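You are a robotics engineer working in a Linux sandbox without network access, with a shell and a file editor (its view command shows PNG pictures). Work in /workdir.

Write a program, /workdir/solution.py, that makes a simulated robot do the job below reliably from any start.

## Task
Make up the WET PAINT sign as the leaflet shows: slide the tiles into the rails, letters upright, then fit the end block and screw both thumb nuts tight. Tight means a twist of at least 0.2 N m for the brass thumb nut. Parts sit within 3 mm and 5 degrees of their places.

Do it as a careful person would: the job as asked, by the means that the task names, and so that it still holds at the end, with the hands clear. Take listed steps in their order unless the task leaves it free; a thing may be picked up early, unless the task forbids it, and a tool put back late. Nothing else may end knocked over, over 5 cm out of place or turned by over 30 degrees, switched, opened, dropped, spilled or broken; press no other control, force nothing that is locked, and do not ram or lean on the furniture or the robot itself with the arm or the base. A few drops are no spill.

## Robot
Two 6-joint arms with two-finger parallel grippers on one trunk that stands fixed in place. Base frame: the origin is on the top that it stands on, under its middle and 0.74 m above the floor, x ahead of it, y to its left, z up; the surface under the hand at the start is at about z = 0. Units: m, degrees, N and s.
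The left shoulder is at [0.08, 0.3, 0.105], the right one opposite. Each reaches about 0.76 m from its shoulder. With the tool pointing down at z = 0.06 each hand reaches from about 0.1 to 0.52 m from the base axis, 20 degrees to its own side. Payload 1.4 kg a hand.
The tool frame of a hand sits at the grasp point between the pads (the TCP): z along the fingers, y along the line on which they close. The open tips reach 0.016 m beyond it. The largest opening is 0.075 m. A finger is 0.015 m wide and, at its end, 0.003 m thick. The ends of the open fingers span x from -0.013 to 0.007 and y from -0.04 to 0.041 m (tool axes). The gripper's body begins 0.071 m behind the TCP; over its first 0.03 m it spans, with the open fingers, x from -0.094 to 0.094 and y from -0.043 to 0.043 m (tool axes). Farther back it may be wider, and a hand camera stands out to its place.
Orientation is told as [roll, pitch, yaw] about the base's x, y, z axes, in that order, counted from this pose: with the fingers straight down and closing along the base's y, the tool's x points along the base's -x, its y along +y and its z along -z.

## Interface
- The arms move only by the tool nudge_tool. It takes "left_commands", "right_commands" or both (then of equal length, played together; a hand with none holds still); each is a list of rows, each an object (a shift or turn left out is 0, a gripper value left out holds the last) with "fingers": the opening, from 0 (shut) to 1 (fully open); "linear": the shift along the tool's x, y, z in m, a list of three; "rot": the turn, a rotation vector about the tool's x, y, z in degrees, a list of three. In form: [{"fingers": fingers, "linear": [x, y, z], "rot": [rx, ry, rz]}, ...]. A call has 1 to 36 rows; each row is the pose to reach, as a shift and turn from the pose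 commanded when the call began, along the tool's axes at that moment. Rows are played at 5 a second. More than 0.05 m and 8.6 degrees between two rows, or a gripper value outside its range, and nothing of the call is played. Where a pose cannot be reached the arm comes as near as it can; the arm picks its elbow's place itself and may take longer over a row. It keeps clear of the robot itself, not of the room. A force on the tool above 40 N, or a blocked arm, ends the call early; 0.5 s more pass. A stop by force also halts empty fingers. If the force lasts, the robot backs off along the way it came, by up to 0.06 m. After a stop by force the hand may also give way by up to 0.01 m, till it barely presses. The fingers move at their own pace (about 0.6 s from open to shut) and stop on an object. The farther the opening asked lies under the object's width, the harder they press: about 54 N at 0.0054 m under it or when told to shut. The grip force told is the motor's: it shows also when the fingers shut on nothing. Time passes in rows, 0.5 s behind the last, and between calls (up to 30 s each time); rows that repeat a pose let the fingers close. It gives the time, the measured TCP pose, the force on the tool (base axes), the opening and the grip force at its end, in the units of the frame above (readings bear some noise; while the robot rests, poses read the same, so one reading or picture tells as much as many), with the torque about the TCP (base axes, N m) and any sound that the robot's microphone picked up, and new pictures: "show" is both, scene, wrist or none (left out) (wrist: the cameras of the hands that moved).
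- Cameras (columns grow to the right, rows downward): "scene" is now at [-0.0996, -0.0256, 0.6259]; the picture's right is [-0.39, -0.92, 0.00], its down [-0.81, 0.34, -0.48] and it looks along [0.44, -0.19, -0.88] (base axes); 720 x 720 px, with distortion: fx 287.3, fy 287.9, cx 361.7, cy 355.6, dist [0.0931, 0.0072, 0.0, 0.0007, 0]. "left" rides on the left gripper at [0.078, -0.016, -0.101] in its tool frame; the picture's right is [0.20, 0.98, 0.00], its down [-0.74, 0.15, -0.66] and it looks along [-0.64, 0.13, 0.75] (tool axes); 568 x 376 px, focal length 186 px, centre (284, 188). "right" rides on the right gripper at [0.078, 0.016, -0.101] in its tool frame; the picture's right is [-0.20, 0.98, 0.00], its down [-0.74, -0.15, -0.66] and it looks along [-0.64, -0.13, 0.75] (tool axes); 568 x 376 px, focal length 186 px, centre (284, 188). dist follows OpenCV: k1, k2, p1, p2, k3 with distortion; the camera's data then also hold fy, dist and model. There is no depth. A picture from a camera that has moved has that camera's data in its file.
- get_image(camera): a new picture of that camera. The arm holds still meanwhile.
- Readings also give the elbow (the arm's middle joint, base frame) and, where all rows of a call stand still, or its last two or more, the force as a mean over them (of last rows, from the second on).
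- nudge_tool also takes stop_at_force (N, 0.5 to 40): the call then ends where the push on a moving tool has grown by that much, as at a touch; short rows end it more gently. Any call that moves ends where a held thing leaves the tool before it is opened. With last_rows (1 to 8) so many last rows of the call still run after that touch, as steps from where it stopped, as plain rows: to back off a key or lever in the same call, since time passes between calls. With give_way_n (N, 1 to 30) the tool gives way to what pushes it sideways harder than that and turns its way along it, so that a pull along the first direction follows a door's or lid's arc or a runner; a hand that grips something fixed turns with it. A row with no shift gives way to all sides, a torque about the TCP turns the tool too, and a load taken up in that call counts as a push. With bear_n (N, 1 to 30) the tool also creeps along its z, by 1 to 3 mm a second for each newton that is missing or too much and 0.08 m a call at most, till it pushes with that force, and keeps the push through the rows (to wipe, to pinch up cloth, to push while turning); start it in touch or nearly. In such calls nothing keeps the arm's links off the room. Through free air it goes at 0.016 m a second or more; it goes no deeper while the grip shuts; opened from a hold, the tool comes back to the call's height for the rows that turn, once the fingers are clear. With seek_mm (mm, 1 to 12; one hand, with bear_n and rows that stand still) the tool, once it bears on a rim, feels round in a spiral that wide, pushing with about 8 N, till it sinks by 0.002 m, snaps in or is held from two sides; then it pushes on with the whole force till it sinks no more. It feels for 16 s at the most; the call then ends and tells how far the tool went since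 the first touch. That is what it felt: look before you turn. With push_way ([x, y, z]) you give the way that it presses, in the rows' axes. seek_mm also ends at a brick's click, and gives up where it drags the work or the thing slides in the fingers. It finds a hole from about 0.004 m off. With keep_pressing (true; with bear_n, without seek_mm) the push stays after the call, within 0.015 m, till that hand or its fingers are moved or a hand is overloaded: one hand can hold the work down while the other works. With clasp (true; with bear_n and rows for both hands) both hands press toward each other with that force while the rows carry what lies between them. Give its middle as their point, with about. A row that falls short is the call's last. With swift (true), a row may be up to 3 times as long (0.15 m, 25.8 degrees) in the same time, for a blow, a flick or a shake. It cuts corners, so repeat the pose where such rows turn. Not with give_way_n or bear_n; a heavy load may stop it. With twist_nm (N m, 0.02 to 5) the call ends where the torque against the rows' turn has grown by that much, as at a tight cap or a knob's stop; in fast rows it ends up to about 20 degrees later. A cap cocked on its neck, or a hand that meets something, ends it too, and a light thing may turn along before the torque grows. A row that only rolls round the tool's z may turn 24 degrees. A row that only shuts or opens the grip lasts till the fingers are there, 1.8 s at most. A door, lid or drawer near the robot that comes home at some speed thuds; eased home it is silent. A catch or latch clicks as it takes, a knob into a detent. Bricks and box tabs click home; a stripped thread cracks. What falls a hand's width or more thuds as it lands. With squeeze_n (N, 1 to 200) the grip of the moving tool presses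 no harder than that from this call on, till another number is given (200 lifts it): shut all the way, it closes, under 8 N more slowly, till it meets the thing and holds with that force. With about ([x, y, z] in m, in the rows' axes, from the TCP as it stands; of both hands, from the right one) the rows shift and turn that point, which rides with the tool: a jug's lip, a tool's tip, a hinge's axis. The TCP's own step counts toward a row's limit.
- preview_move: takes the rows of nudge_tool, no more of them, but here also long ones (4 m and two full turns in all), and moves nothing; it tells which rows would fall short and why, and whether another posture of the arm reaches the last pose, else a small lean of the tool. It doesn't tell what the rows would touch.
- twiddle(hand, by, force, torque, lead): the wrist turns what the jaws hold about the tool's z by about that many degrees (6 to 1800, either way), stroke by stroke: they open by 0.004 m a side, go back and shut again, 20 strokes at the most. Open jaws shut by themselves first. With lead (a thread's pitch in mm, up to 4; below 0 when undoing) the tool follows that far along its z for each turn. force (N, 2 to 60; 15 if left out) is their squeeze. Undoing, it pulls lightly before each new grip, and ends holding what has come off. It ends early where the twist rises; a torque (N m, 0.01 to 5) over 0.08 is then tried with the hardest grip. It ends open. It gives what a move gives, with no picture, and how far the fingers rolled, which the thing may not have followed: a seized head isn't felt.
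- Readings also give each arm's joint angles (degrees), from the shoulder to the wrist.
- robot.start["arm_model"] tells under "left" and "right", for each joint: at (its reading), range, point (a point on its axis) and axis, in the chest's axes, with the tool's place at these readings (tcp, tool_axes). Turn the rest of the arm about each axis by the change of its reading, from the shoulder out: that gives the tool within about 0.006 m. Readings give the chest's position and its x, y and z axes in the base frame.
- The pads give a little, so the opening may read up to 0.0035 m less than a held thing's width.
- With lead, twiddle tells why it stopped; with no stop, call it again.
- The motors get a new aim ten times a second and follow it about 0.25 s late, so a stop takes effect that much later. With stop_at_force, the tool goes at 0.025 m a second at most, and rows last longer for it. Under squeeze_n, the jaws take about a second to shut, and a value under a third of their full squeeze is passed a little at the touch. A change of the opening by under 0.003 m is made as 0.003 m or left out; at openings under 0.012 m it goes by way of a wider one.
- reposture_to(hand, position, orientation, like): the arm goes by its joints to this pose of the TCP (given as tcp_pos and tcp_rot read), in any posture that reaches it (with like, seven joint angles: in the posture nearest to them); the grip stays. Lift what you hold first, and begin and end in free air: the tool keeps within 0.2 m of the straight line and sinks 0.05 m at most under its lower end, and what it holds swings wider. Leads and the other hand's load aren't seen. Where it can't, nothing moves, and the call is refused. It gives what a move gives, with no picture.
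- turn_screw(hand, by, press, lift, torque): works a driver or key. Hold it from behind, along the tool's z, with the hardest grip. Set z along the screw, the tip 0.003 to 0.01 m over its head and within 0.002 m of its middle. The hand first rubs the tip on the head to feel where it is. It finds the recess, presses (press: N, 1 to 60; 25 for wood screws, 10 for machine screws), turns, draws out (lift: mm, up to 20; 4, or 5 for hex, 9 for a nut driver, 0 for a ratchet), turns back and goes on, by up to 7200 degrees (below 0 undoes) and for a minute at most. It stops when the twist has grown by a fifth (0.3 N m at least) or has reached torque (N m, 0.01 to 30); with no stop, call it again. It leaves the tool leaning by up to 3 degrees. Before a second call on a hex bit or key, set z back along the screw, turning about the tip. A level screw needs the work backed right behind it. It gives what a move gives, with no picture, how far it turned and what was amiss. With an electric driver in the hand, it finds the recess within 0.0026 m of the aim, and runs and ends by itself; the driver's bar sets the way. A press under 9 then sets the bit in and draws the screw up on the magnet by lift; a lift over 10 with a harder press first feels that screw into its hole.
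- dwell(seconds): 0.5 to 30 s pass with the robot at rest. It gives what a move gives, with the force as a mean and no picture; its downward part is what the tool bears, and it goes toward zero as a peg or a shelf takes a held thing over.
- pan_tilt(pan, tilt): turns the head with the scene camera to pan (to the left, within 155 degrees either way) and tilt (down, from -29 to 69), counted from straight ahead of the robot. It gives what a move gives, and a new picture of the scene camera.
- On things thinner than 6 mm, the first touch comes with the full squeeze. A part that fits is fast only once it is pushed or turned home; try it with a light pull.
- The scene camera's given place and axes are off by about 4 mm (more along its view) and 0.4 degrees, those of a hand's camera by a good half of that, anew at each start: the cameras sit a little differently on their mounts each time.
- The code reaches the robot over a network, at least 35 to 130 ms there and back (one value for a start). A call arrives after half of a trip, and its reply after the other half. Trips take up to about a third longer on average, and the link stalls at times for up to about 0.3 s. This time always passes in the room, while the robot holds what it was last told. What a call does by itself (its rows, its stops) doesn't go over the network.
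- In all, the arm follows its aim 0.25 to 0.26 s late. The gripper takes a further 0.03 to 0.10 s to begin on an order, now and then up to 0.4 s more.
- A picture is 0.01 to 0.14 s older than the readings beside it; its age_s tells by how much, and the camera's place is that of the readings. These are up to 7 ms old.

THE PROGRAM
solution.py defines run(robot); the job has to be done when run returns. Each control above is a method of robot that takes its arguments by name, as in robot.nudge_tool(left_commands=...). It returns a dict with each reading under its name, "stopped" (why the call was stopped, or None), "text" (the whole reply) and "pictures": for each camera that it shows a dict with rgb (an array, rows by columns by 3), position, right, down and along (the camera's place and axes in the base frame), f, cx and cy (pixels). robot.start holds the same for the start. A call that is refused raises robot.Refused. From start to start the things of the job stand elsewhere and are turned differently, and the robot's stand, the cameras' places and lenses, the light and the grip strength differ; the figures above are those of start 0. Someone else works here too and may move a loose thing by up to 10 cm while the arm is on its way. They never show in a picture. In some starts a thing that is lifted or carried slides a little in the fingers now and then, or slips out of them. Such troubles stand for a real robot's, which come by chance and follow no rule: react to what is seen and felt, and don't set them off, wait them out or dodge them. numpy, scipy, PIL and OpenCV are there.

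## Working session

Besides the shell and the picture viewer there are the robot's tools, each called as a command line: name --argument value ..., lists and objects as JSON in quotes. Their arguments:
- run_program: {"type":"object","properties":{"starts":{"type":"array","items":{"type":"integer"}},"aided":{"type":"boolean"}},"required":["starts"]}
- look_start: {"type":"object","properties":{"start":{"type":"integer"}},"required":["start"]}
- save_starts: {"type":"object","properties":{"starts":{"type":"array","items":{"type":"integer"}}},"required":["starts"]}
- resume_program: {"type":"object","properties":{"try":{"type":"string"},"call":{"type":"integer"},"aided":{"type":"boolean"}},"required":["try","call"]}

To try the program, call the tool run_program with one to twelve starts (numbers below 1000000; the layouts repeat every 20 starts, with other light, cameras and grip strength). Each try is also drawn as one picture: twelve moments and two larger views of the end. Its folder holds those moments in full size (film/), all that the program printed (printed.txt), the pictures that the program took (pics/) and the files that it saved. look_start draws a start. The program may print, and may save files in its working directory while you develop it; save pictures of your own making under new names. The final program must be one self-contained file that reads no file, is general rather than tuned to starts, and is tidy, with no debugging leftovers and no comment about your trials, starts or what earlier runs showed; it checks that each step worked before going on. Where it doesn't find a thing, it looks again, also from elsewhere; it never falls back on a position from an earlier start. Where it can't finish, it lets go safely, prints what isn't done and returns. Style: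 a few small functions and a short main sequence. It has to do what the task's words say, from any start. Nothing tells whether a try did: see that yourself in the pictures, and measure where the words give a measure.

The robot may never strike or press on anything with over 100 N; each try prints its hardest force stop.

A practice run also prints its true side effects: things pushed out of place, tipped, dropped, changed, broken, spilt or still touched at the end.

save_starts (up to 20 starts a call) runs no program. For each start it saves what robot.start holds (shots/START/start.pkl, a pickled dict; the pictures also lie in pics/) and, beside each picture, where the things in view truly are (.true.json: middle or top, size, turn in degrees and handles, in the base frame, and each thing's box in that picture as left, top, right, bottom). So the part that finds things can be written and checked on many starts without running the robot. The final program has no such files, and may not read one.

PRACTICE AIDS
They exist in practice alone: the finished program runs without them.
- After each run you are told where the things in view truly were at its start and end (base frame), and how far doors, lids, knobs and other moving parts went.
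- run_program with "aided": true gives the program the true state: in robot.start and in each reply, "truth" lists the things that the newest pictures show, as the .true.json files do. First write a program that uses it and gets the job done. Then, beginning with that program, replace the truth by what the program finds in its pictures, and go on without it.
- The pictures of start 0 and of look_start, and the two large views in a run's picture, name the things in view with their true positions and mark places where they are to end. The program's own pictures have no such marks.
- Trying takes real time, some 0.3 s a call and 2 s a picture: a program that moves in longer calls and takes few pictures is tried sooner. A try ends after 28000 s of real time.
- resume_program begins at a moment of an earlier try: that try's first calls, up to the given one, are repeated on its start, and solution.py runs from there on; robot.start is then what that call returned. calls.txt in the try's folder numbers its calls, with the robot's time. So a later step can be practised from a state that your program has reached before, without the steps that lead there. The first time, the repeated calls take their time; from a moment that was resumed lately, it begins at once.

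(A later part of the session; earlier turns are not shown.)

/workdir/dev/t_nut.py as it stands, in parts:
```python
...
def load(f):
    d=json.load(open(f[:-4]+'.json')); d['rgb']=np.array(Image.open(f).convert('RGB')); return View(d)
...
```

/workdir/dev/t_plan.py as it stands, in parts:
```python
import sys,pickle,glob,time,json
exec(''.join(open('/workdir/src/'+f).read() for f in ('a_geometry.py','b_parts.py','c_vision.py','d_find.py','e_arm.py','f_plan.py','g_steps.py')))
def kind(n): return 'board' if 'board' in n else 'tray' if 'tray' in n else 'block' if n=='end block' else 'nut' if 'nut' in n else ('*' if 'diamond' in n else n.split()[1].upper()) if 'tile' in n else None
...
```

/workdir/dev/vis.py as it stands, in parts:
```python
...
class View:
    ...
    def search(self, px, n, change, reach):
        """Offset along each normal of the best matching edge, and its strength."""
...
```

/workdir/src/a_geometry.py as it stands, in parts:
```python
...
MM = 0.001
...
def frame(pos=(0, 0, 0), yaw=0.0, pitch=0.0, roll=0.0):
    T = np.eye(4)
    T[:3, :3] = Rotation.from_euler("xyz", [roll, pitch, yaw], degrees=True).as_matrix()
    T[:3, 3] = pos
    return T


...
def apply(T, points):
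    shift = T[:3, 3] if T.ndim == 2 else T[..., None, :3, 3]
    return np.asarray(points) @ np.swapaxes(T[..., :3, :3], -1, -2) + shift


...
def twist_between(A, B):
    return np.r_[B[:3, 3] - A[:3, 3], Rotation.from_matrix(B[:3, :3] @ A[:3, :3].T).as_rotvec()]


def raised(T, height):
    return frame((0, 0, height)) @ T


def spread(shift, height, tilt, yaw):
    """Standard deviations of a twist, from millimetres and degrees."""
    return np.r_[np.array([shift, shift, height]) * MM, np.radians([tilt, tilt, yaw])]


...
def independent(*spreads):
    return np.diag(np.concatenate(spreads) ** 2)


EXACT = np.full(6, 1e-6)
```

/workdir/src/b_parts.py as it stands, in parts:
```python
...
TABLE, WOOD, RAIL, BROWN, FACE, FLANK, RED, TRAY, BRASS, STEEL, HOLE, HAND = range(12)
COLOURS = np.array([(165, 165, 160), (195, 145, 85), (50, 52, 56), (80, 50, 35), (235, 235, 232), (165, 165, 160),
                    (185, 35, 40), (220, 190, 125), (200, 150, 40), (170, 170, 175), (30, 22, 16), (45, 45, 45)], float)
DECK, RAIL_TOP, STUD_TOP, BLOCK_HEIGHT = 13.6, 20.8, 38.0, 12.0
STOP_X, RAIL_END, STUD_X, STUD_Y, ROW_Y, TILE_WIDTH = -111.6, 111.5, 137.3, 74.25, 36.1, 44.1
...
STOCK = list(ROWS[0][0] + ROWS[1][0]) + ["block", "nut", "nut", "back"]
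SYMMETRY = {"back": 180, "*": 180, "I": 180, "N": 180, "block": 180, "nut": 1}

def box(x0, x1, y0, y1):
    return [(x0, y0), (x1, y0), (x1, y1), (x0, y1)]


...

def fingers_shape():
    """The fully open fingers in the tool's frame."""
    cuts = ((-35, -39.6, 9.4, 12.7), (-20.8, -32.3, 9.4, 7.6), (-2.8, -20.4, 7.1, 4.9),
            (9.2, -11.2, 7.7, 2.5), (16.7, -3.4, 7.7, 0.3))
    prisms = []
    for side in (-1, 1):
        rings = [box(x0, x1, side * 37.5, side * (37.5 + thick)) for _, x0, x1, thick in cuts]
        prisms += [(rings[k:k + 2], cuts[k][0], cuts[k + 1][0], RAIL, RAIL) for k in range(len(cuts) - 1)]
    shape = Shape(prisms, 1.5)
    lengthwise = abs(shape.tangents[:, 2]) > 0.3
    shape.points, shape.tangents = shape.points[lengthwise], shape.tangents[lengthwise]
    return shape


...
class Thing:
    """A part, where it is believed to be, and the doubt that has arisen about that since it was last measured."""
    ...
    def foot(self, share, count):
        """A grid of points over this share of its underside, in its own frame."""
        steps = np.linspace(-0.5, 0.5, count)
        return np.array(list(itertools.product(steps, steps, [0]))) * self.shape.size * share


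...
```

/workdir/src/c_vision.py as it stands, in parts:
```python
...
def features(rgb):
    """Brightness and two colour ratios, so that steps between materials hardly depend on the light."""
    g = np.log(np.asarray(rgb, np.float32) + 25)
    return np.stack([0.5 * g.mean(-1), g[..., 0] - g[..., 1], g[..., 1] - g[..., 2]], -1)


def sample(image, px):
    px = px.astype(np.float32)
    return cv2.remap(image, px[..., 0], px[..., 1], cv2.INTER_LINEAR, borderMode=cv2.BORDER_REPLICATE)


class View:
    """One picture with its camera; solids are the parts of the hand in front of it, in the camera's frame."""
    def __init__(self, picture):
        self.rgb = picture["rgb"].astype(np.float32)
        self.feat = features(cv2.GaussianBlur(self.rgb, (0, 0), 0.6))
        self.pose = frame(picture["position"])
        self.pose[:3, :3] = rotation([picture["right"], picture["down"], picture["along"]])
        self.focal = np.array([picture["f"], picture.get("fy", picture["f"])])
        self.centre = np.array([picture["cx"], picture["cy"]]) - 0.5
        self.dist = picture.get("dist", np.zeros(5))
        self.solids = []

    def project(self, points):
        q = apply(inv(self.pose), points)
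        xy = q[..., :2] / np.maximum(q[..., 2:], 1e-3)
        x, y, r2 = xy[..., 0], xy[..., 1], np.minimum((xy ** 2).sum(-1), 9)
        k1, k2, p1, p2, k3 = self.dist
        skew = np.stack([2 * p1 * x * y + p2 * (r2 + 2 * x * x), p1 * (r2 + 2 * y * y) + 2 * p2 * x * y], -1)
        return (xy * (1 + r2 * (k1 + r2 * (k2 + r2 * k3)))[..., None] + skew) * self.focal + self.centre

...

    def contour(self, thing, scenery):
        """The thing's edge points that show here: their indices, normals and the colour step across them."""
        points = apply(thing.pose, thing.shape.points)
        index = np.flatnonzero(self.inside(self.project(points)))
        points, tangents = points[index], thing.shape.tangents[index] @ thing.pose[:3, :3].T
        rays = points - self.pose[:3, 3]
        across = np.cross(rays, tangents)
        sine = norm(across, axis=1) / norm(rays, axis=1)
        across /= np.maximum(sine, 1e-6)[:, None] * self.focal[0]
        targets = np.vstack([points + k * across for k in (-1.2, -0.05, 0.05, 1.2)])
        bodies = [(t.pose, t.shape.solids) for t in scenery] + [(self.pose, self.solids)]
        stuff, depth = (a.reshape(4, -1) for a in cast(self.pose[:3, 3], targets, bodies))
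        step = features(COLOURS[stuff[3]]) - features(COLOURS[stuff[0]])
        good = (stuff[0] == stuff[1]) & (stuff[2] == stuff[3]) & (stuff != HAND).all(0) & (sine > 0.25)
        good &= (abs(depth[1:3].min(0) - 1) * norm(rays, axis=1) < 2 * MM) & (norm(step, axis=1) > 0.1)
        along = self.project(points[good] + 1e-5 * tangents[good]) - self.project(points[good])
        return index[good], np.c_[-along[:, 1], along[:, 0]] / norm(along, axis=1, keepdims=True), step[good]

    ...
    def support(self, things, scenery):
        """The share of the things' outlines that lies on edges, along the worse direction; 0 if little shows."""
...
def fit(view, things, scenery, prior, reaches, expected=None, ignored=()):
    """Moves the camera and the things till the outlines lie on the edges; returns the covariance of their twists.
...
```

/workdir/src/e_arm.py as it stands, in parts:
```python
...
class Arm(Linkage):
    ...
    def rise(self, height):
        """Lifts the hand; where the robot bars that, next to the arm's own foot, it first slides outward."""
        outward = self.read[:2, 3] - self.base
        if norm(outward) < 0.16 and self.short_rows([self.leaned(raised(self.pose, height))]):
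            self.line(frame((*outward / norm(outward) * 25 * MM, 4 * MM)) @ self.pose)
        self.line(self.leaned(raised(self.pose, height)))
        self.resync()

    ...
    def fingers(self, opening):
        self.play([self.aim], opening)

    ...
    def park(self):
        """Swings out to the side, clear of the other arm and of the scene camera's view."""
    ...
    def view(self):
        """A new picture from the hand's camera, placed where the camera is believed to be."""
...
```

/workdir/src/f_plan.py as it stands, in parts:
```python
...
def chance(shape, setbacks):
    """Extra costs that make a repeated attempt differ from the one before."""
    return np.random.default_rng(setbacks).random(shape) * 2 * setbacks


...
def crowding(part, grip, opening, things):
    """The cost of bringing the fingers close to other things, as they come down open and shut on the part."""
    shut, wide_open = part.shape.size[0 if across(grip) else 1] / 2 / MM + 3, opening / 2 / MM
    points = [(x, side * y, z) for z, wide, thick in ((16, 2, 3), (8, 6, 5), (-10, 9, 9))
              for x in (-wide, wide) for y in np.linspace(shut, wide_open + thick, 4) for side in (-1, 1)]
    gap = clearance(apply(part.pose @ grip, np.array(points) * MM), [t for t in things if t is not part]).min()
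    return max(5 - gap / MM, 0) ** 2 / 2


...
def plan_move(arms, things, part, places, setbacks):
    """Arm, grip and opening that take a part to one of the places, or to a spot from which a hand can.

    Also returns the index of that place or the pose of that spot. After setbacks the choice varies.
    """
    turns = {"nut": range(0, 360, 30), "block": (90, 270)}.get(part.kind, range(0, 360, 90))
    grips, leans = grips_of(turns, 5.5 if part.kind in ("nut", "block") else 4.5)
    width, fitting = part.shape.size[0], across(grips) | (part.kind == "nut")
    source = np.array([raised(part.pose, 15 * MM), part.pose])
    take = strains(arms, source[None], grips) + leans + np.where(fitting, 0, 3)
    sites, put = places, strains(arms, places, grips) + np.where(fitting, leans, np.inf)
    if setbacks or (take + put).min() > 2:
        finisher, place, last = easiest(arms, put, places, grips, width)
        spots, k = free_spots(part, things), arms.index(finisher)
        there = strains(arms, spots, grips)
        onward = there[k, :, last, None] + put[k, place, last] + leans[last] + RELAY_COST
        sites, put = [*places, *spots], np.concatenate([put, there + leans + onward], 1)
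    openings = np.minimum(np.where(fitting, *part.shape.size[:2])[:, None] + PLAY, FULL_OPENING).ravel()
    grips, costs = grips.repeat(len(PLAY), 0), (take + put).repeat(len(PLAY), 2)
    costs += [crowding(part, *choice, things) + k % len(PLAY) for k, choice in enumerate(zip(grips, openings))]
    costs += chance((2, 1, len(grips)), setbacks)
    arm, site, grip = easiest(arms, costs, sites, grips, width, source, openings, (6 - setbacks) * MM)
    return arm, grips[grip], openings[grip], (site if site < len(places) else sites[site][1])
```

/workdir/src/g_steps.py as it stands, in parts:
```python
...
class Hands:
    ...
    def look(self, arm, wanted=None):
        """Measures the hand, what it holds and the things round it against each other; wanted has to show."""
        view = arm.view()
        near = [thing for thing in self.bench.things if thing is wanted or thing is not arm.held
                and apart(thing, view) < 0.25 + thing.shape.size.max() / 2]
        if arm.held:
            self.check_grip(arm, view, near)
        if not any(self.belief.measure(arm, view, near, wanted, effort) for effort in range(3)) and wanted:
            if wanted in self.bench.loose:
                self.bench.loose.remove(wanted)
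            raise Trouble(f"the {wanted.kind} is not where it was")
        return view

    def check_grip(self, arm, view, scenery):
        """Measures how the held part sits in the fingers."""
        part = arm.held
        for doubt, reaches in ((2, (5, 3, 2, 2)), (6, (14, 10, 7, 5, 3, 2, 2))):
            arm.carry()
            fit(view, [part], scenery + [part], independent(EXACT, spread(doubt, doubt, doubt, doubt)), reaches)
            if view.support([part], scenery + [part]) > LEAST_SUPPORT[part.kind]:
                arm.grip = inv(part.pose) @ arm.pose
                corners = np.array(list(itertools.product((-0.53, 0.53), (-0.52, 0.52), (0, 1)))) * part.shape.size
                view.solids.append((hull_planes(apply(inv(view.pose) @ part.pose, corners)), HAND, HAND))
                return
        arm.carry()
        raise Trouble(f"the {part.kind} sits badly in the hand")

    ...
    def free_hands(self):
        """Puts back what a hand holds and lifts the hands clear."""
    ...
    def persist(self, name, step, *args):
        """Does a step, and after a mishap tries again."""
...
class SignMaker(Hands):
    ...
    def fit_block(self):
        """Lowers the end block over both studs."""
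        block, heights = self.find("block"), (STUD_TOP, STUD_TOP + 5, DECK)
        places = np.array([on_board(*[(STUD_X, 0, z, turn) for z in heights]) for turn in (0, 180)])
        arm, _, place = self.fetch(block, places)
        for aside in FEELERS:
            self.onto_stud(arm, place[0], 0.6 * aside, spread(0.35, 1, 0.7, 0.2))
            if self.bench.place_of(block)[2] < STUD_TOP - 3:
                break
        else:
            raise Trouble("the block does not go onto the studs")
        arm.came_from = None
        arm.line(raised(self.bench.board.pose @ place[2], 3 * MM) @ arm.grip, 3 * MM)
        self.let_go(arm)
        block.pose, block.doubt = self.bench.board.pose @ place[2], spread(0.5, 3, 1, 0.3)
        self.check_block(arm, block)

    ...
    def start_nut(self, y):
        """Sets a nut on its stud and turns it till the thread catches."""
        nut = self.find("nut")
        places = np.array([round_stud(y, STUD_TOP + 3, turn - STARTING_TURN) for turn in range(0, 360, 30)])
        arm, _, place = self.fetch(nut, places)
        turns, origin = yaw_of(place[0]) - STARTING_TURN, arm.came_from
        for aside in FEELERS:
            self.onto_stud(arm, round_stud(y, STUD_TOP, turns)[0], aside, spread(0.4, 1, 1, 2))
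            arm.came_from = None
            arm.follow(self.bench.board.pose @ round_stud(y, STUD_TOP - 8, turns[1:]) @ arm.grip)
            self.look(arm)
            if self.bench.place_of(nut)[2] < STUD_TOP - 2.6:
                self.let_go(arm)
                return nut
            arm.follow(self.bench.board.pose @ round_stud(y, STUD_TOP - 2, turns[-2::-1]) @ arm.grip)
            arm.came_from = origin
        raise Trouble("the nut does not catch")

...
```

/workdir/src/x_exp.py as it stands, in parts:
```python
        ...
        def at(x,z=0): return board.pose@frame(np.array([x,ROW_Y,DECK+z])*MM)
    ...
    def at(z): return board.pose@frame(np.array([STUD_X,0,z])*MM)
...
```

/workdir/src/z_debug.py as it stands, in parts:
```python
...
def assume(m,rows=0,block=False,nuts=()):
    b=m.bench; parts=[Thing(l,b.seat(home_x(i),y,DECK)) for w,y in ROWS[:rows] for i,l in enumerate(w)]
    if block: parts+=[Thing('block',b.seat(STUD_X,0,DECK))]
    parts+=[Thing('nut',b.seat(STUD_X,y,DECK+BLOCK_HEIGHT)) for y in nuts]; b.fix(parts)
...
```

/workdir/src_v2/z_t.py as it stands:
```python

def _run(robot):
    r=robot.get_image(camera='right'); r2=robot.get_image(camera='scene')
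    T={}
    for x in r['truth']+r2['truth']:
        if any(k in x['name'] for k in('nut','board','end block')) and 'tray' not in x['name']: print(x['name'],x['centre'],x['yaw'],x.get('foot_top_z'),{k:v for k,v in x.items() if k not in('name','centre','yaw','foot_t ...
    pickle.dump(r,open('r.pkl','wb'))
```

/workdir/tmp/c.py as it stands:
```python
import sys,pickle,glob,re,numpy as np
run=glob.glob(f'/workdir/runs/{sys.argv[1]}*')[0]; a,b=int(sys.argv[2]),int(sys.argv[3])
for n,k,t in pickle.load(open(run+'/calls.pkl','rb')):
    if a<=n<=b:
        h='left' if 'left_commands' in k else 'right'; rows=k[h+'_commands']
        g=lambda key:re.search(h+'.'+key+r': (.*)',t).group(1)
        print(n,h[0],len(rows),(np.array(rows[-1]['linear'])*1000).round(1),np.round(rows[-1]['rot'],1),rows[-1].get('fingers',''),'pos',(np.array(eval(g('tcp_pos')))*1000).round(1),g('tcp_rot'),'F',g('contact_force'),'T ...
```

View /workdir/tmp/v.png

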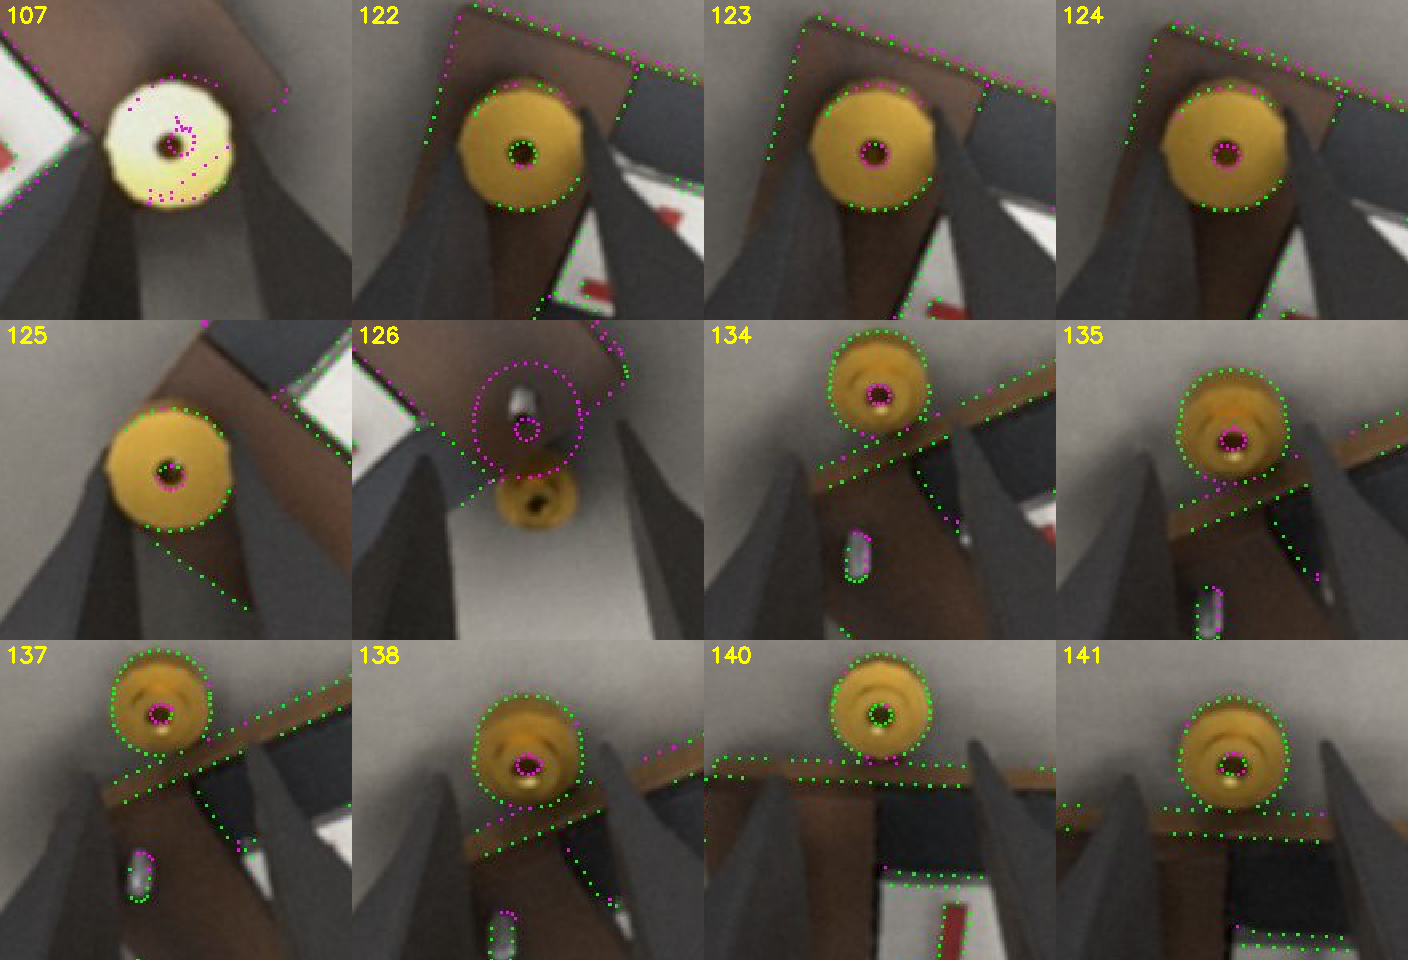

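```bash
cd /workdir; python3 - <<'E'
import glob,re,numpy as np
np.set_printoptions(precision=2,suppress=True,linewidth=200)
D={}
for f in sorted(glob.glob('runs/03[3-7]*/out.txt')):
    kind=None;k=0
    for l in open(f):
        if l.startswith(' plan '): kind=l.split()[1]; kind=kind if kind in('nut','block') else 'tile'; k=0
        m=re.search(r'held \[(.*?)\] ([\d.]+)',l)
        if m and 'FAIL' not in l:
            v=np.array(m.group(1).split(),float); D.setdefault((kind,min(k,3)),[]).append(v); k+=1
            if abs(v[:3]).max()>2.9: print(f[5:17],kind,k,v,m.group(2))
for k in sorted(D):
    a=np.array(D[k]); print(k,len(a),'med',np.median(a,0),'sd',1.48*np.median(abs(a-np.median(a,0)),0),'xz corr %.2f'%np.corrcoef(a[:,0],a[:,2])[0,1])
E
ls runs/037_start142/pics | sed -n '1,3p;$p'; ls runs/037_start142/pics | wc -l
```

```text
033_start121 tile 1 [ 3.9 -3.2 -0.8  0.3 -0.3 -0.2] 0.91
033_start121 tile 1 [ 0.2 -0.5  6.4 -0.3 -0.1  0. ] 0.93
033_start121 tile 1 [ 3.9 -0.8 -1.  -0.5  0.5 -0.2] 1.00
033_start121 tile 1 [ 3.2 -1.7 -0.6 -0.3  0.2 -0.3] 0.91
033_start121 tile 1 [ 5.1 -2.8 -0.7 -0.2  0.5 -0.1] 0.91
034_start106 tile 1 [ 0.1  4.  -0.5  0.2 -0.2 -0.9] 0.99
034_start106 tile 1 [ 0.7  3.5 -0.2  0.1 -0.2 -0.5] 0.98
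034_start106 tile 1 [-0.8  3.7  0.9  0.4 -1.2 -0.3] 0.98
034_start110 tile 1 [-0.7  3.1 -1.1  0.2  0.1 -0.3] 0.93
034_start110 tile 1 [-1.7  3.4 -1.3  0.3 -0.1  0.1] 0.82
034_start110 tile 1 [ 0.1  3.2 -0.7  0.1 -0.  -0.3] 0.96
034_start110 tile 1 [-2.1  3.1 -0.9  0.3  0.7 -0.2] 0.80
034_start113 tile 1 [ 0.2 -1.6  3.7  0.2  0.5 -0.1] 0.96
034_start119 tile 1 [-1.6  3.8 -1.4  0.4  0.2 -0.2] 0.88
034_start119 tile 1 [-2.1  3.7 -1.1  0.5 -0.1  0.2] 0.81
034_start119 tile 1 [-1.6  3.9 -1.1  0.7  0.3  0.2] 0.84
034_start119 tile 1 [-2.3  4.2 -1.   0.1  0.6 -0.2] 0.90
034_start119 tile 1 [-2.   4.2 -0.4  0.7  0.7  0.2] 0.79
034_start129 tile 1 [-2.3  3.5 -1.   0.1  0.1 -0.2] 0.85
034_start129 tile 1 [-2.5  3.3 -0.7  0.8  0.6 -0.3] 0.90
034_start129 tile 1 [-1.5  3.6 -1.2  0.1  0.3 -1. ] 0.81
034_start129 tile 1 [-3.   3.6 -0.8  0.4  0.5 -0.1] 0.82
034_start129 tile 1 [-2.   4.  -1.3  0.2  0.5 -0.5] 0.75
034_start129 nut 1 [ 1.   3.   0.4  0.6 -0.3  0. ] 0.64
034_start129 nut 1 [-1.4  4.   0.7  0.2  1.5  0. ] 0.77
035_start120 tile 1 [-3.5  0.7 -0.3  0.1 -0.2 -0. ] 0.93
035_start120 tile 1 [ 3.5 -0.6 -0.2  0.4 -0.3 -0. ] 0.95
035_start124 tile 1 [-0.2  4.  -0.3  0.1  0.2 -0.6] 0.98
035_start124 tile 1 [ 1.7  3.2 -0.   0.2 -0.4 -0.2] 0.88
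035_start124 tile 1 [ 0.2  3.1 -0.9  0.   0.8 -0.9] 0.92
035_start136 tile 1 [ 3.3 -0.3  0.  -0.1 -0.2 -0.2] 1.00
035_start136 tile 1 [ 3.6 -0.   0.7  0.3 -0.2  0.1] 0.97
035_start136 tile 1 [ 2.3  0.3  5.9  0.8 -0.2 -0.2] 0.98
035_start136 tile 1 [ 3.9 -1.6  0.2  0.2 -0.  -0.4] 0.99
035_start136 tile 1 [ 3.5  1.7 -1.1  0.2 -0.   0.1] 0.97
035_start137 tile 1 [ 3.6 -0.4 -1.   0.3  0.4  0.1] 0.95
035_start137 tile 1 [ 3.5 -0.1 -0.4  0.2 -0.  -0.2] 0.98
035_start137 tile 1 [ 3.6 -0.3 -0.3  0.  -0.1 -0.6] 0.97
035_start138 tile 1 [ 3.5 -0.2 -1.3  0.1 -0.4  0.1] 0.99
035_start138 tile 1 [ 3.4  0.1  0.2  0.3 -0.3  0.1] 0.96
035_start138 tile 1 [ 3.3  0.4 -0.5 -0.  -0.5 -0. ] 0.96
035_start138 tile 1 [ 3.2  0.3 -0.1 -0.4 -0.3  0.1] 1.00
035_start138 tile 1 [ 3.2  0.2 -0.3 -0.2 -0.   0. ] 0.96
035_start143 tile 1 [ 3.4 -1.1 -0.2 -0.5 -0.2 -0.4] 0.98
035_start149 tile 1 [ 0.   3.4 -0.1 -0.  -0.2 -0. ] 0.86
036_start144 tile 1 [ 1.1 -3.2  0.7 -0.3 -0.2 -0.6] 0.92
036_start144 tile 1 [-2.5 -3.   0.2 -0.3 -1.  -0.1] 0.96
036_start144 nut 1 [-1.1 -3.3  0.  -0.4  0.2  0.1] 0.73
036_start156 tile 1 [ 4.6  0.6  0.1  0.1 -0.3 -0.2] 1.00
036_start156 tile 1 [ 3.  -2.6 -1.  -0.1 -0.4 -0.2] 0.99
036_start156 tile 1 [ 5.8  0.  -0.5  0.1 -0.4 -0.3] 1.00
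036_start156 tile 1 [ 3.2  0.4  0.5  0.1 -0.  -0.1] 1.00
036_start156 tile 1 [ 3.6 -1.6  0.1 -0.2 -1.8 -0.5] 0.97
036_start156 tile 1 [ 5.3 -0.1 -0.4  0.4  0.  -0.2] 1.00
036_start156 tile 1 [ 4.3 -0.4 -0.6  0.2 -0.  -0.3] 0.97
036_start156 block 1 [-0.  -1.   3.9 -0.3 -0.2  0.1] 0.97
037_start141 tile 1 [-1.5 -3.4  1.6  0.6 -1.1  0. ] 0.96
037_start141 tile 1 [-3.1 -2.9 -0.3 -0.5  0.7 -0.1] 0.94
037_start141 tile 1 [-2.1 -3.1 -0.7 -0.6  0.6 -0.1] 0.95
037_start141 tile 1 [-1.5 -3.   1.   0.3  0.3 -0. ] 0.91
037_start158 tile 1 [ 3.1 -1.1 -0.4  0.4  0.4  0.4] 0.67
037_start158 tile 1 [ 3.6 -0.9 -0.1  0.2 -0.1  0.6] 0.90
037_start168 tile 1 [ 3.1 -1.4 -0.2 -0.3 -0.2 -0.3] 0.98
037_start168 tile 1 [ 3.2 -0.8 -1.4  0.  -0.4  0. ] 0.99
037_start168 tile 1 [ 3.5  0.3 -0.4 -0.  -0.6  0.1] 0.94
037_start168 tile 1 [ 3.1 -0.8 -0.9 -0.5 -0.1 -0.1] 0.97
037_start169 tile 1 [-1.5  3.  -0.9  0.1  0.  -0.2] 0.87
037_start169 nut 1 [ 0.2  3.5 -0.2  0.6 -0.4  0. ] 0.92
('block', 0) 40 med [ 0.   -0.05 -0.4   0.1   0.3   0.1 ] sd [0.74 0.89 0.74 0.3  0.3  0.15] xz corr -0.04
('block', 1) 35 med [0.2 0.  0.  0.  0.  0. ] sd [0.3  0.3  0.44 0.15 0.15 0.15] xz corr 0.00
('block', 2) 35 med [-0.2  0.   0.   0.   0.   0. ] sd [0.3  0.15 0.3  0.15 0.15 0.15] xz corr 0.12
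('block', 3) 36 med [ 0.1   0.1  -0.15  0.    0.2   0.  ] sd [0.37 0.44 0.37 0.15 0.37 0.15] xz corr -0.10
('nut', 0) 66 med [ 0.3  -0.2  -0.35  0.   -0.3   0.  ] sd [0.74 0.81 0.37 0.15 0.22 0.  ] xz corr 0.33
('nut', 1) 59 med [ 0.3  0.1 -0.4  0.  -0.2  0. ] sd [0.3  0.3  0.3  0.15 0.15 0.  ] xz corr -0.03
('nut', 2) 59 med [ 0.1  0.  -0.2  0.  -0.1  0. ] sd [0.3  0.3  0.3  0.15 0.15 0.  ] xz corr -0.28
('nut', 3) 88 med [ 0.1  0.  -0.1  0.  -0.1  0. ] sd [0.59 1.18 0.44 0.15 0.3  0.  ] xz corr 0.35
('tile', 0) 525 med [ 0.2  0.  -0.4  0.1  0.   0. ] sd [1.18 1.18 0.59 0.3  0.3  0.3 ] xz corr 0.10
('tile', 1) 350 med [-0.1  0.   0.1  0.   0.1  0. ] sd [0.3  0.3  0.3  0.15 0.15 0.15] xz corr 0.11
000_left.json
000_left.png
000_right.json
951_scene.png
288
```

```bash
cd /workdir; grep "^ cal" runs/034_start129/out.txt runs/035_start138/out.txt | cut -c1-170; grep -B3 "held \[-2.3  3.5\|held \[-3.   3.6" runs/034_start129/out.txt | cut -c1-150;  grep -B3 "held \[ 3.4  0.1\|held \[ 3.2  0.3" runs/035_start138/out.txt | cut -c1-150; sed -n 100,106p src/e_arm.py
```

```text
runs/034_start129/out.txt: cal left [-0.   0.4  0.3  3.4 -1.3  0.3] [11.3  3.6  0.1 -0.1 -0.3  0. ] lens [ 3.1  2.2  4.3  0.  -0.  -0.3] 0.85
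runs/034_start129/out.txt: cal right [ 0.4  0.5  0.  -0.3 -0.7 -0.5] [-2.6 -5.8  0.3 -0.3 -0.7  0.1] lens [ 2.   0.9 -1.8  0.2  0.1  0.3] 0.97
runs/035_start138/out.txt: cal left [-0.1  0.7  0.  -0.1 -0.9  1.3] [ 2.1  5.6  1.7  0.2 -0.5  0. ] lens [ 0.9  0.6  2.4  0.1 -0.1 -0.4] 0.96
runs/035_start138/out.txt: cal right [0.1 0.3 0.1 1.1 0.3 1.1] [ 6.2  0.3  2.4 -0.  -0.2  0. ] lens [ 3.5 -1.5 -4.4  0.   0.2  0.3] 0.79
 plan * [431. 407.   4.] left turn 90 lean 0 op 60 0 calls 4
 L8 c33 l [-1.  -2.1  0.6 -0.2  0.1  0.1] >*:0.93
 L9 c35 l [ 0.1 -0.3 -0.  -0.1  0.  -0. ] >*:0.92
 L10 c44 l [ 1.9 -0.8 -0.7  0.  -0.2  0. ] >board:0.71 held [-2.3  3.5 -1.   0.1  0.1 -0.2] 0.85
--
 plan N [345. 393.   4.] left turn 90 lean 8 op 60 0 calls 5
 L72 c455 l [ 0.9 -0.5  0.5  0.2  0.  -0.1] >N:0.97
 L73 c457 l [-0.2 -0.2 -0.2  0.1  0.1 -0. ] >N:0.96
 L74 c466 l [ 0.1  1.2 -0.9  0.1 -0.1  0.1] >board:0.64 held [-3.   3.6 -0.8  0.4  0.5 -0.1] 0.82
 plan T [263. 178.   4.] left turn 90 lean 8 op 60 0 calls 10
 L26 c157 l [-0.8  0.5 -0.2 -0.1 -0.   0.1] >T:0.99
 L27 c159 l [ 0.5 -0.1 -0.1 -0.   0.   0. ] >T:1.00 I:0.49
 L28 c167 l [ 1.3 -0.2  1.3 -0.2 -0.1  0.1] >board:0.71 held [ 3.4  0.1  0.2  0.3 -0.3  0.1] 0.96
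--
 plan I [450. 234.   4.] left turn 90 lean 0 op 60 0 calls 9
 L54 c341 l [-0.  -0.7  1.   0.1 -0.  -0.1] >I:1.00
 L55 c343 l [ 0.3  0.3 -0.1 -0.1  0.1  0. ] >I:1.00
 L56 c353 l [ 0.2 -0.2 -0.2 -0.2  0.  -0. ] >board:0.92 held [ 3.2  0.3 -0.1 -0.4 -0.3  0.1] 1.00
    def rest_near(self, T):
        return self.rest * np.exp(-(norm(T[:3, 3] - self.rest_at) / 0.2) ** 2)

    def truly(self, joints):
        """The true pose of the tool where the motors read these angles."""
        T = self.modelled(joints, self.errors)
        return nudged(T, self.rest_near(T))
```

```bash
cd /workdir; awk '/== a thumb nut/{n++} n>=2' runs/037_start147/out.txt | grep -v "stroke twist" | tail -22 | cut -c1-130; python3 -c "
import json,glob
d=json.load(open(glob.glob('shots/3/pics/*scene.true.json')[0]))
print([t for t in d['things'] if 'nut' in t['name']][0])"; cat src/z_t.py | head -30
```

```text
 L119 c903 l [-0.3 -0.3  0.1 -0.1  0.  -0. ] >board:0.76 @[136.7 -74.   29.2   0.1]
 L120 c911 l [ 0.2  0.2 -0.3  0.1  0.   0. ] >board:0.77 @[136.8 -73.9  29.1   0. ]
 L121 c921 l [-0.6 -0.2  0.2 -0.1 -0.  -0.1] >board:0.78 @[136.7 -73.9  28.5   0. ]
 L122 c928 l [ 0.6  0.2  0.  -0.  -0.   0.1] >board:0.77 @[136.7 -74.   28.2   0.1]
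 L123 c938 l [-0.4 -0.6  0.  -0.1 -0.  -0. ] >board:0.78 @[136.8 -74.   27.9   0.1]
 L124 c945 l [ 0.1  0.2 -0.1  0.1  0.  -0. ] >board:0.76 @[136.8 -74.   27.7   0. ]
 L125 c952 l [ 0.2  0.2  0.1 -0.  -0.  -0. ] >board:0.77 @[136.6 -73.9  27.2   0.1]
   settle left [ 0.6 -0.6  1.3 -0.1  0.1 -0.1] 4
  wring 0.45/0.08
 L126 c969 l [ 0.  -0.7  0.   0.   0.   0. ] >board:0.76 @[136.8 -73.9  27.2   0.1]
  wring 0.47/0.08
 L127 c981 l [-1.   0.3  0.3 -0.1  0.   0. ] >nut:0.85 @[137.  -74.   28.2   0. ]
a thumb nut: the nut is tight but not down
 S128 board[254, -4, 0]:0.91 tray:0.68 tray:0.57 nut[101, 25, 26]:0.95
 strokes left lean 16 [135. -25.]
 L129 c1025 l [ 2.9  0.8  0.7 -0.2 -0.  -0.1] >board:0.80 @[136.7 -74.9  26.1   0.2]
  wring 0.54/0.12
 L130 c1034 l [-0.4 -0.5 -0.  -0.   0.  -0. ] >board:0.68 @[137.4 -75.1  26.   -0.1]
  wring 0.49/0.12
 L131 c1044 l [-0.6  0.2 -0.   0.1  0.   0. ] >nut:0.93 @[137.1 -75.1  26.5  -0.2]
The sign is made up.
END t=1907 calls 1051 real 1411
{'name': 'brass thumb nut', 'centre': [0.253, -0.116, 0.007], 'size': [0.027, 0.027, 0.014], 'yaw': 81.0, 'tilt': 0, 'foot_top_z': [0.0, 0.014], 'box': [434, 345, 445, 357]}
def _run(robot):
    arm=Arm(robot,'right'); print('start',robot.start['right_tcp_pos'],robot.start['right_tcp_rot'],robot.start['right_joint angles'])
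    def show(tag): print(tag,'aim-read',fmt(twist_between(arm.read,arm.aim)))
    def sync():
        roll,pitch,yaw=Rotation.from_matrix((arm.aim@DOWN)[:3,:3]).as_euler('xyz',degrees=True)
        r=robot.reposture_to(hand='right',position=arm.aim[:3,3].tolist(),orientation=[roll,pitch,yaw],like=like[0])
        print(r['text'][:60].replace('\n','|'),[l for l in r['text'].split('\n') if not re.match('left|right|chest|head|time',l)]); arm.take(r)
    like=[robot.start['right_joint angles']]
    arm.aim=nudged(arm.read,np.radians([0,0,0,0,0,3]))
    arm.rise(20*MM); show('risen')
    sync(); show('synced')
    sync(); show('synced')
    for goal in (arm.around(-40,0.25,0.1,-60),arm.around(30,0.35,0.07,60),arm.around(60,0.2,0.07,0)):
        arm.travel(goal); show('travelled')
        like[0]=robot.dwell(seconds=0.5)['right_joint angles']; sync(); show('synced')
```

```bash
cd /workdir; python3 - <<'E'
import glob,re,numpy as np
np.set_printoptions(precision=2,suppress=True,linewidth=200)
R=[]
for f in sorted(glob.glob('runs/03[1-7]*/out.txt')):
    kind=None
    for l in open(f):
        if l.startswith(' plan '): kind=l.split()[1]; s=[]; lean=float(re.search(r'lean (\d+)',l).group(1))
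        m=re.search(r'held \[(.*?)\] ([\d.]+) @\[(.*?)\]',l)
        if m and kind=='nut' and 'FAIL' not in l:
            s.append(np.array(m.group(1).split(),float)); at=np.array(m.group(3).split(),float)
        if l.startswith(' strokes') and kind=='nut' and s:
            S=np.array(s); R.append([at[2],at[2]+S[:,2].sum(),at[2]+S[1:,2].sum(),len(s),lean]); kind=None
R=np.array(R); print(len(R),'tries',np.bincount((R[:,3]//4).astype(int)))
for k,n in enumerate(('with picture depth','without','first look only')): print(n,'med %.2f'%np.median(R[:,k]),'sd %.2f'%R[:,k].std(),'robust %.2f'%(1.48*np.median(abs(R[:,k]-np.median(R[:,k])))),np.sort(R[:,k])[[0,1,2,-3,-2,-1]])
print(R[np.argsort(R[:,0])][:4])
E
```

```text
71 tries [ 0 67  3  0  1]
with picture depth med 32.80 sd 0.75 robust 0.74 [29.2 30.8 31.5 33.9 33.9 33.9]
without med 31.60 sd 0.99 robust 0.59 [29.1 30.  30.2 34.7 34.8 36. ]
first look only med 32.00 sd 0.85 robust 0.59 [29.5 30.  30.2 33.8 34.2 35.2]
[[29.2 29.1 29.5  4.  16. ]
 [30.8 32.  31.3  4.   0. ]
 [31.5 30.3 30.7  4.   0. ]
 [31.6 30.4 30.6  4.   0. ]]
```

```bash
cd /workdir; python3 - <<'E'
def sub(p,*pairs):
    s=open('src/'+p).read()
    for a,b in pairs:
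        assert s.count(a)==1,(p,a,s.count(a)); s=s.replace(a,b)
    open('src/'+p,'w').write(s)
sub('c_vision.py',
("        self.solids = []\n","        self.solids, self.colours = [], COLOURS.copy()\n"),
("features(COLOURS[stuff[3]]) - features(COLOURS[stuff[0]])","features(self.colours[stuff[3]]) - features(self.colours[stuff[0]])"),
("    def contour(self, thing, scenery):",'''    def heed_glare(self, nut):
        """Takes the colour of brass from this nut's top, if that mirrors a lamp."""
        top = apply(raised(nut.pose, nut.shape.size[2]), nut.foot(0.6, 6))
        colour = np.median(sample(self.rgb, self.project(top[None]))[0], axis=0)
        if colour[:2].min() > 220:
            self.colours[BRASS] = colour

    def contour(self, thing, scenery):'''))
sub('g_steps.py',
("        if arm.held:\n            self.check_grip(arm, view, near)\n",
'''        for part in (arm.held, wanted):
            if part and part.kind == "nut":
                view.heed_glare(part)
        if arm.held:
            self.check_grip(arm, view, near)
'''),
('''        """Measures how the held part sits in the fingers."""
        part = arm.held
''','''        """Measures how the held part sits in the fingers; a nut's small outline tells little of its depth."""
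        part = arm.held
        share = 0.125 if part.kind == "nut" else 1
'''),
("independent(EXACT, spread(doubt, doubt, doubt, doubt)), reaches)","independent(EXACT, doubt * spread(1, share, share, 1)), reaches)"),
("< STUD_TOP - 2.6:","< STUD_TOP - 3:"))
sub('b_parts.py',
('''def fingers_shape():
    """The fully open fingers in the tool's frame."""
    cuts = ((-35, -39.6, 9.4, 12.7), (-20.8, -32.3, 9.4, 7.6), (-2.8, -20.4, 7.1, 4.9),
            (9.2, -11.2, 7.7, 2.5), (16.7, -3.4, 7.7, 0.3))
    prisms = []
    for side in (-1, 1):
        rings = [box(x0, x1, side * 37.5, side * (37.5 + thick)) for _, x0, x1, thick in cuts]
        prisms += [(rings[k:k + 2], cuts[k][0], cuts[k + 1][0], RAIL, RAIL) for k in range(len(cuts) - 1)]
''','''def fingers_shape():
    """The fully open fingers in the tool's frame."""
    prisms, levels = [], [cut[0] for cut in FINGER_CUTS]
    for side in (-1, 1):
        rings = [box(x0, x1, side * 37.5, side * (37.5 + thick)) for _, x0, x1, thick in FINGER_CUTS]
        prisms += [(rings[k:k + 2], *levels[k:k + 2], RAIL, RAIL) for k in range(len(levels) - 1)]
'''),
('''SYMMETRY = {''','''# Sections through a finger in the tool's frame: z, the two ends of x, the thickness.
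FINGER_CUTS = ((-35, -39.6, 9.4, 12.7), (-20.8, -32.3, 9.4, 7.6), (-2.8, -20.4, 7.1, 4.9),
               (9.2, -11.2, 7.7, 2.5), (16.7, -3.4, 7.7, 0.3))
SYMMETRY = {'''))
sub('f_plan.py',
('''    points = [(x, side * y, z) for z, wide, thick in ((16, 2, 3), (8, 6, 5), (-10, 9, 9))
              for x in (-wide, wide) for y in np.linspace(shut, wide_open + thick, 4) for side in (-1, 1)]
''','''    points = [(x, side * y, z) for z, x0, x1, thick in FINGER_CUTS for x in np.linspace(x0, x1, 3)
              for y in np.linspace(shut, wide_open + thick + 2, 4) for side in (-1, 1)]
'''),
("    costs += chance((2, 1, len(grips)), setbacks)\n","    costs += chance((2, 1, len(grips)), setbacks) + chance((len(sites), 1), setbacks) / 3\n"))
E
cat > dev/t_glare.py <<'E'
import sys,json,glob
from PIL import Image
exec(''.join(open('/workdir/src/'+f).read() for f in ('a_geometry.py','b_parts.py','c_vision.py','d_find.py','e_arm.py')))
np.set_printoptions(precision=1,suppress=True)
for f in sorted(glob.glob('/workdir/runs/037_start142/pics/*_right.png'))[-45:]:
    d=json.load(open(f[:-3]+'json')); d['rgb']=np.array(Image.open(f).convert('RGB'))
    if d['rgb'][160:168,278:288,:2].min()<200: continue
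    for heed in (0,1):
        v=View(d); ray=v.pose[:3,:3]@np.r_[(np.array([283+2,171-1])-v.centre)/v.focal,1]; top=v.pose[:3,3]+ray*186*13.15/19.8*MM
        nut=Thing('nut',frame(top-(0,0,13.8*MM))); p0=nut.pose
        if heed: v.heed_glare(nut)
        bg=Thing('block',frame(top-(0,0,35*MM)))
        fit(v,[nut],[nut,bg],independent(EXACT,2*spread(1,.125,.125,1)),(5,3,2,2))
        print(f[-13:],heed,v.colours[BRASS],'%.2f'%v.support([nut],[nut,bg]),twist_between(p0,nut.pose)[:3]*1000,v.project(apply(nut.pose,[(0,0,.0138)])))
E
python3 dev/t_glare.py; git diff --stat 2>/dev/null; python3 dev/t_plan.py $(seq 0 19) > tmp/plan_new.txt; mv src src_new; mv src_v5 src; python3 dev/t_plan.py $(seq 0 19) > tmp/plan_old.txt; mv src src_v5; mv src_new src; python3 - <<'E'
for a,b in zip(open('/workdir/tmp/plan_old.txt'),open('/workdir/tmp/plan_new.txt')):
    a,b=a.split(),b.split(); print(a[0],[x+' -> '+y for x,y in zip(a[1:-1],b[1:-1]) if x!=y],b[-1])
E
```

```text
0 [] 5s
1 ['E:l90/8/60 -> E:l90/0/60', 'I:l90/8/60 -> I:l90/0/60', 'N:l90/8/60 -> N:l90/0/60', 'T:r90/0/52>399,-80 -> T:r0/0/74>399,-80'] 6s
2 [] 7s
3 [] 5s
4 ['W:r90/0/52>259,0 -> W:r0/0/74>239,-80', 'T:r90/0/52>259,0 -> T:r0/0/74>239,-80'] 7s
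5 ['W:r90/0/52 -> W:r90/8/52', 'T:r90/16/60 -> T:r90/8/60', 'nu:r180/0/42 -> nu:r-120/0/42'] 5s
6 ['nu:r180/0/42 -> nu:r-150/0/42'] 5s
7 ['W:r90/0/52>259,-200 -> W:r0/0/74>239,-180', 'T:r90/0/52>259,-200 -> T:r0/0/74>239,-180'] 7s
8 ['W:r90/0/52>239,-240 -> W:r0/0/74>239,-240', 'T:r90/0/52>239,-240 -> T:r0/0/74>239,-240'] 7s
9 ['W:r90/0/52>259,-60 -> W:r0/0/74>239,-80', 'T:r90/0/52>259,-60 -> T:r0/0/74>239,-80', 'nu:r60/0/34>219,-40 -> nu:r-150/0/34>279,-40'] 7s
10 [] 5s
11 [] 4s
12 ['*:l90/8/60>239,-40 -> *:l90/0/60>199,-20', 'N:r90/16/60 -> N:l90/0/60>199,-20', 'nu:r60/0/42 -> nu:r-150/0/42'] 5s
13 ['nu:r150/0/42 -> nu:r-120/0/42'] 5s
14 ['N:r90/16/60 -> N:l90/0/60>199,-20', 'nu:r60/0/42 -> nu:r90/0/42'] 4s
15 ['bl:r90/8/56 -> bl:r90/0/56'] 5s
16 ['W:r90/0/52>259,-60 -> W:r0/0/74>239,-80', 'T:r90/0/52>259,-60 -> T:r0/0/74>239,-80'] 9s
17 ['W:r90/0/52>279,-200 -> W:r0/0/74>279,-200', 'T:r90/0/52>279,-200 -> T:r0/0/74>279,-200'] 9s
18 ['W:r90/0/52>259,-240 -> W:r0/0/74>259,-240', 'T:r90/0/52>259,-240 -> T:r0/0/74>259,-240'] 5s
19 ['nu:r30/8/42 -> nu:r60/8/42'] 3s
```

```bash
cd /workdir; grep -H -A4 "plan [A-Z*] .* turn \(-\?0\|-\?180\) " runs/0[23]*/out.txt | cut -c1-170 | head -12; ls runs/037_start142/pics/*_right.png | tail -32 | xargs -n1 basename | tr '\n' ' '
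```

```text
runs/027_start107/out.txt: plan * [ 256. -444.    4.] right turn 0 lean 0 relay [ 160. -180.] 120 calls 3
runs/027_start107/out.txt- L36 c188 r [ 0.8  1.8  0.   0.5 -0.5  0.1] >*:0.94
runs/027_start107/out.txt- L37 c190 r [ 0.3 -0.1 -0.2 -0.   0.   0.1] >*:0.93
runs/027_start107/out.txt- L38 c198 r [ 0.7 -0.  -0.5  0.  -0.1 -0.1]  held [ 0.4  0.3  0.2 -0.  -0.9  0. ] 0.93
runs/027_start107/out.txt- plan * [ 159. -180.    0.] right turn -90 lean 0 0 calls 3
--
runs/027_start108/out.txt: plan E [360. 228.   4.] left turn 180 lean 0 relay [140.  80.] 180 calls 2
runs/027_start108/out.txt- L23 c113 l [ 1.1  0.2 -0.4  0.  -0.5  0. ] >E:0.80
runs/027_start108/out.txt- L24 c115 l [ 0.3  0.6  0.2 -0.  -0.1  0.1] N:0.55 >E:0.81
runs/027_start108/out.txt- L25 c122 l [ 0.2  1.3 -0.3  0.  -0.2  0.1]  held [-1.3 -0.5 -0.6  0.  -0.1  0. ] 0.96
runs/027_start108/out.txt- plan E [141.  80.   0.] right turn -90 lean 8 0 calls 5
--
526_right.png 530_right.png 537_right.png 543_right.png 545_right.png 558_right.png 560_right.png 568_right.png 583_right.png 589_right.png 591_right.png 599_right.png 601_right.png 605_right.png 625_right.png 632_right.png 640_right.png 649_right.png 658_right.png 665_right.png 672_right.png 681_right.png 688_right.png 696_right.png 704_right.png 716_right.png 731_right.png 743_right.png 921_right.png 923_right.png 932_right.png 938_right.png 
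```

```bash
cd /workdir; python3 - <<'E'
import glob,numpy as np
from PIL import Image
for f in sorted(glob.glob('runs/037_start142/pics/*_right.png'))[-16:]:
    a=np.array(Image.open(f).convert('RGB')); print(f[-13:-10],a[160:168,278:288].mean((0,1)).round(),end='; ')
E
echo; ls runs/027_start107 | grep -v "^o"; grep -c . runs/027_start107/calls.txt; sed -n 194,197p runs/027_start107/calls.txt | cut -c1-300; grep -l "plan [A-Z*] .* turn \(-\?0\|-\?180\) " runs/0[23]*/out.txt
```

```text
640 [100.  75.  28.]; 649 [80. 58. 19.]; 658 [79. 57. 20.]; 665 [81. 59. 21.]; 672 [85. 63. 22.]; 681 [84. 62. 22.]; 688 [101.  76.  29.]; 696 [111.  84.  33.]; 704 [87. 63. 22.]; 716 [84. 62. 22.]; 731 [106.  80.  31.]; 743 [76. 57. 20.]; 921 [161. 127.  53.]; 923 [129. 101.  44.]; 932 [218. 218. 193.]; 938 [154. 121.  50.]; 
calls.pkl
calls.txt
film
film.png
pics
printed.txt
solution.py
848
194 357.8 s nudge_tool
195 358.8 s nudge_tool
196 366.7 s nudge_tool
197 369.3 s nudge_tool
runs/027_start107/out.txt
runs/027_start108/out.txt
runs/031_start123/out.txt
runs/034_start129/out.txt
runs/035_start124/out.txt
runs/035_start136/out.txt
runs/035_start143/out.txt
runs/036_start156/out.txt
runs/036_start163/out.txt
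runs/037_start158/out.txt
```

```bash
cd /workdir; for r in 034_start129 035_start124 035_start136 036_start156 037_start158; do c=$(grep -A2 "plan [A-Z*] .* turn \(-\?0\|-\?180\) " runs/$r/out.txt | sed -n 3p | sed 's/.* c\([0-9]*\) .*/\1/'); grep -h "plan [A-Z*] .* turn \(-\?0\|-\?180\) " runs/$r/out.txt | head -1; python3 tmp/c.py $r $c $((c+9)) | awk '{print $NF}' | tr '\n' ' '; echo; done; sed -i 's/\.min()<200/.min()<150/; s/283+2,171-1/285,170/' dev/t_glare.py; python3 dev/t_glare.py
```

```text
 plan T [ 375. -192.    4.] right turn 0 lean 0 op 74 relay [240. -60.] 90 calls 8
0.0739 0.0739 0.0739 0.0739 0.0568 0.0568 0.0568 0.0568 
 plan T [ 348. -379.    4.] right turn 0 lean 0 op 74 relay [220.  20.] 60 calls 8
0.0741 0.0741 0.0741 0.0741 0.0568 0.0568 0.0568 
 plan W [ 410. -221.    4.] right turn 0 lean 0 op 74 relay [240. -80.] 120 calls 8
0.0738 0.0738 0.0738 0.0567 0.0567 0.0567 0.0567 
 plan * [ 261. -277.    4.] right turn 180 lean 0 op 74 relay [240. -80.] 120 calls 5
0.0738 0.0738 0.0738 0.0738 0.0567 0.0469 0.0469 
 plan W [ 396. -359.    4.] right turn 0 lean 0 op 74 relay [ 260. -240.] 0 calls 9
0.0739 0.0739 0.0739 0.0739 0.0568 0.0568 0.0568 
```

```bash
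cd /workdir; sed -i 's/\.min()<150/.mean()<190/' dev/t_glare.py; sed -i 's/if colour\[:2\].min() > 220:/if colour[:2].min() > 200:/' src/c_vision.py; sed -i 's/np.where(fitting, 0, 3)/np.where(fitting, 0, 5)/' src/f_plan.py; python3 dev/t_glare.py; python3 dev/t_plan.py 1 4 7 9 17
```

```text
932_right.png 0 [200. 150.  40.] 0.39 [1.1 1.6 0. ] [[282.3 171. ]]
932_right.png 1 [230.1 230.5 170.9] 0.80 [1.2 1.5 0. ] [[282.3 170.8]]
1 *:l90/8/60 W:r90/0/52>399,-80 E:l90/0/60 T:r-90/8/60 *:r90/0/60>399,-80 P:r-90/8/60 A:r90/8/60>399,-80 I:l90/0/60 N:l90/0/60 T:r90/0/52>399,-80 bl:r90/8/56 nu:r-90/0/42 nu:r-90/0/42 r 198.0 6s
4 *:l90/0/60>239,19 W:r90/0/52>259,0 E:l90/0/60>239,19 T:l90/0/60>239,19 *:r90/0/60>259,0 P:l90/0/60>239,19 A:r90/0/60>259,0 I:l90/0/60>239,19 N:l90/0/60>239,19 T:r90/0/52>259,0 bl:r90/8/56 nu:r30/8/42 l 198.0 7s
7 *:l90/0/60 W:r90/0/52>259,-200 E:l90/0/60 T:l90/0/60 *:r90/0/60>259,-200 P:l90/0/60 A:r90/0/60>259,-200 I:l90/0/60 N:l90/0/60 T:r90/0/52>259,-200 bl:r90/0/56 nu:r180/0/42 r 198.0 7s
9 *:l90/0/60 W:r90/0/52>259,-60 E:l90/0/60 T:l90/0/60 *:r90/0/60>259,-60 P:l90/0/60 A:r90/0/60>259,-60 I:l90/0/60 N:l90/0/60 T:r90/0/52>259,-60 bl:r90/0/56>259,-60 nu:r-150/0/34>279,-40 nu:l60/0/42 l 198.0 7s
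17 *:l90/0/60 W:r90/0/52>279,-200 E:l90/0/60 T:l90/0/60 *:r90/0/60>279,-200 P:l90/0/60 A:r90/0/60>279,-200 I:l90/0/60 N:l90/0/60 T:r90/0/52>279,-200 bl:r90/0/56 nu:r180/0/42 nu:r180/0/42 r 198.0 9s
```

```bash
cd /workdir; cat > src/z_t.py <<'E'
def _run(robot):
    m=SignMaker(robot); assume(m,2,True,(STUD_Y,))
    for a in m.arms: a.rise(20*MM)
    m.persist('cal',m.calibrate)
    try: m.persist('nut',m.fit_nut,-STUD_Y)
    except Trouble: print('not done')
    m.free_hands()
    for a in m.arms: a.park()
E
./mk.sh z_debug.py z_t.py; sed -n 1648,1656p runs/037_start142/calls.txt
```

```text
1629 solution.py
1648 1832.1 s nudge_tool
1649 1832.9 s reposture_to
1650 1840.7 s nudge_tool
1651 1844.1 s nudge_tool
1652 1845.3 s nudge_tool
1653 1846.1 s reposture_to
1654 1847.4 s pan_tilt
1655 1862.0 s nudge_tool
1656 1862.2 s get_image
```

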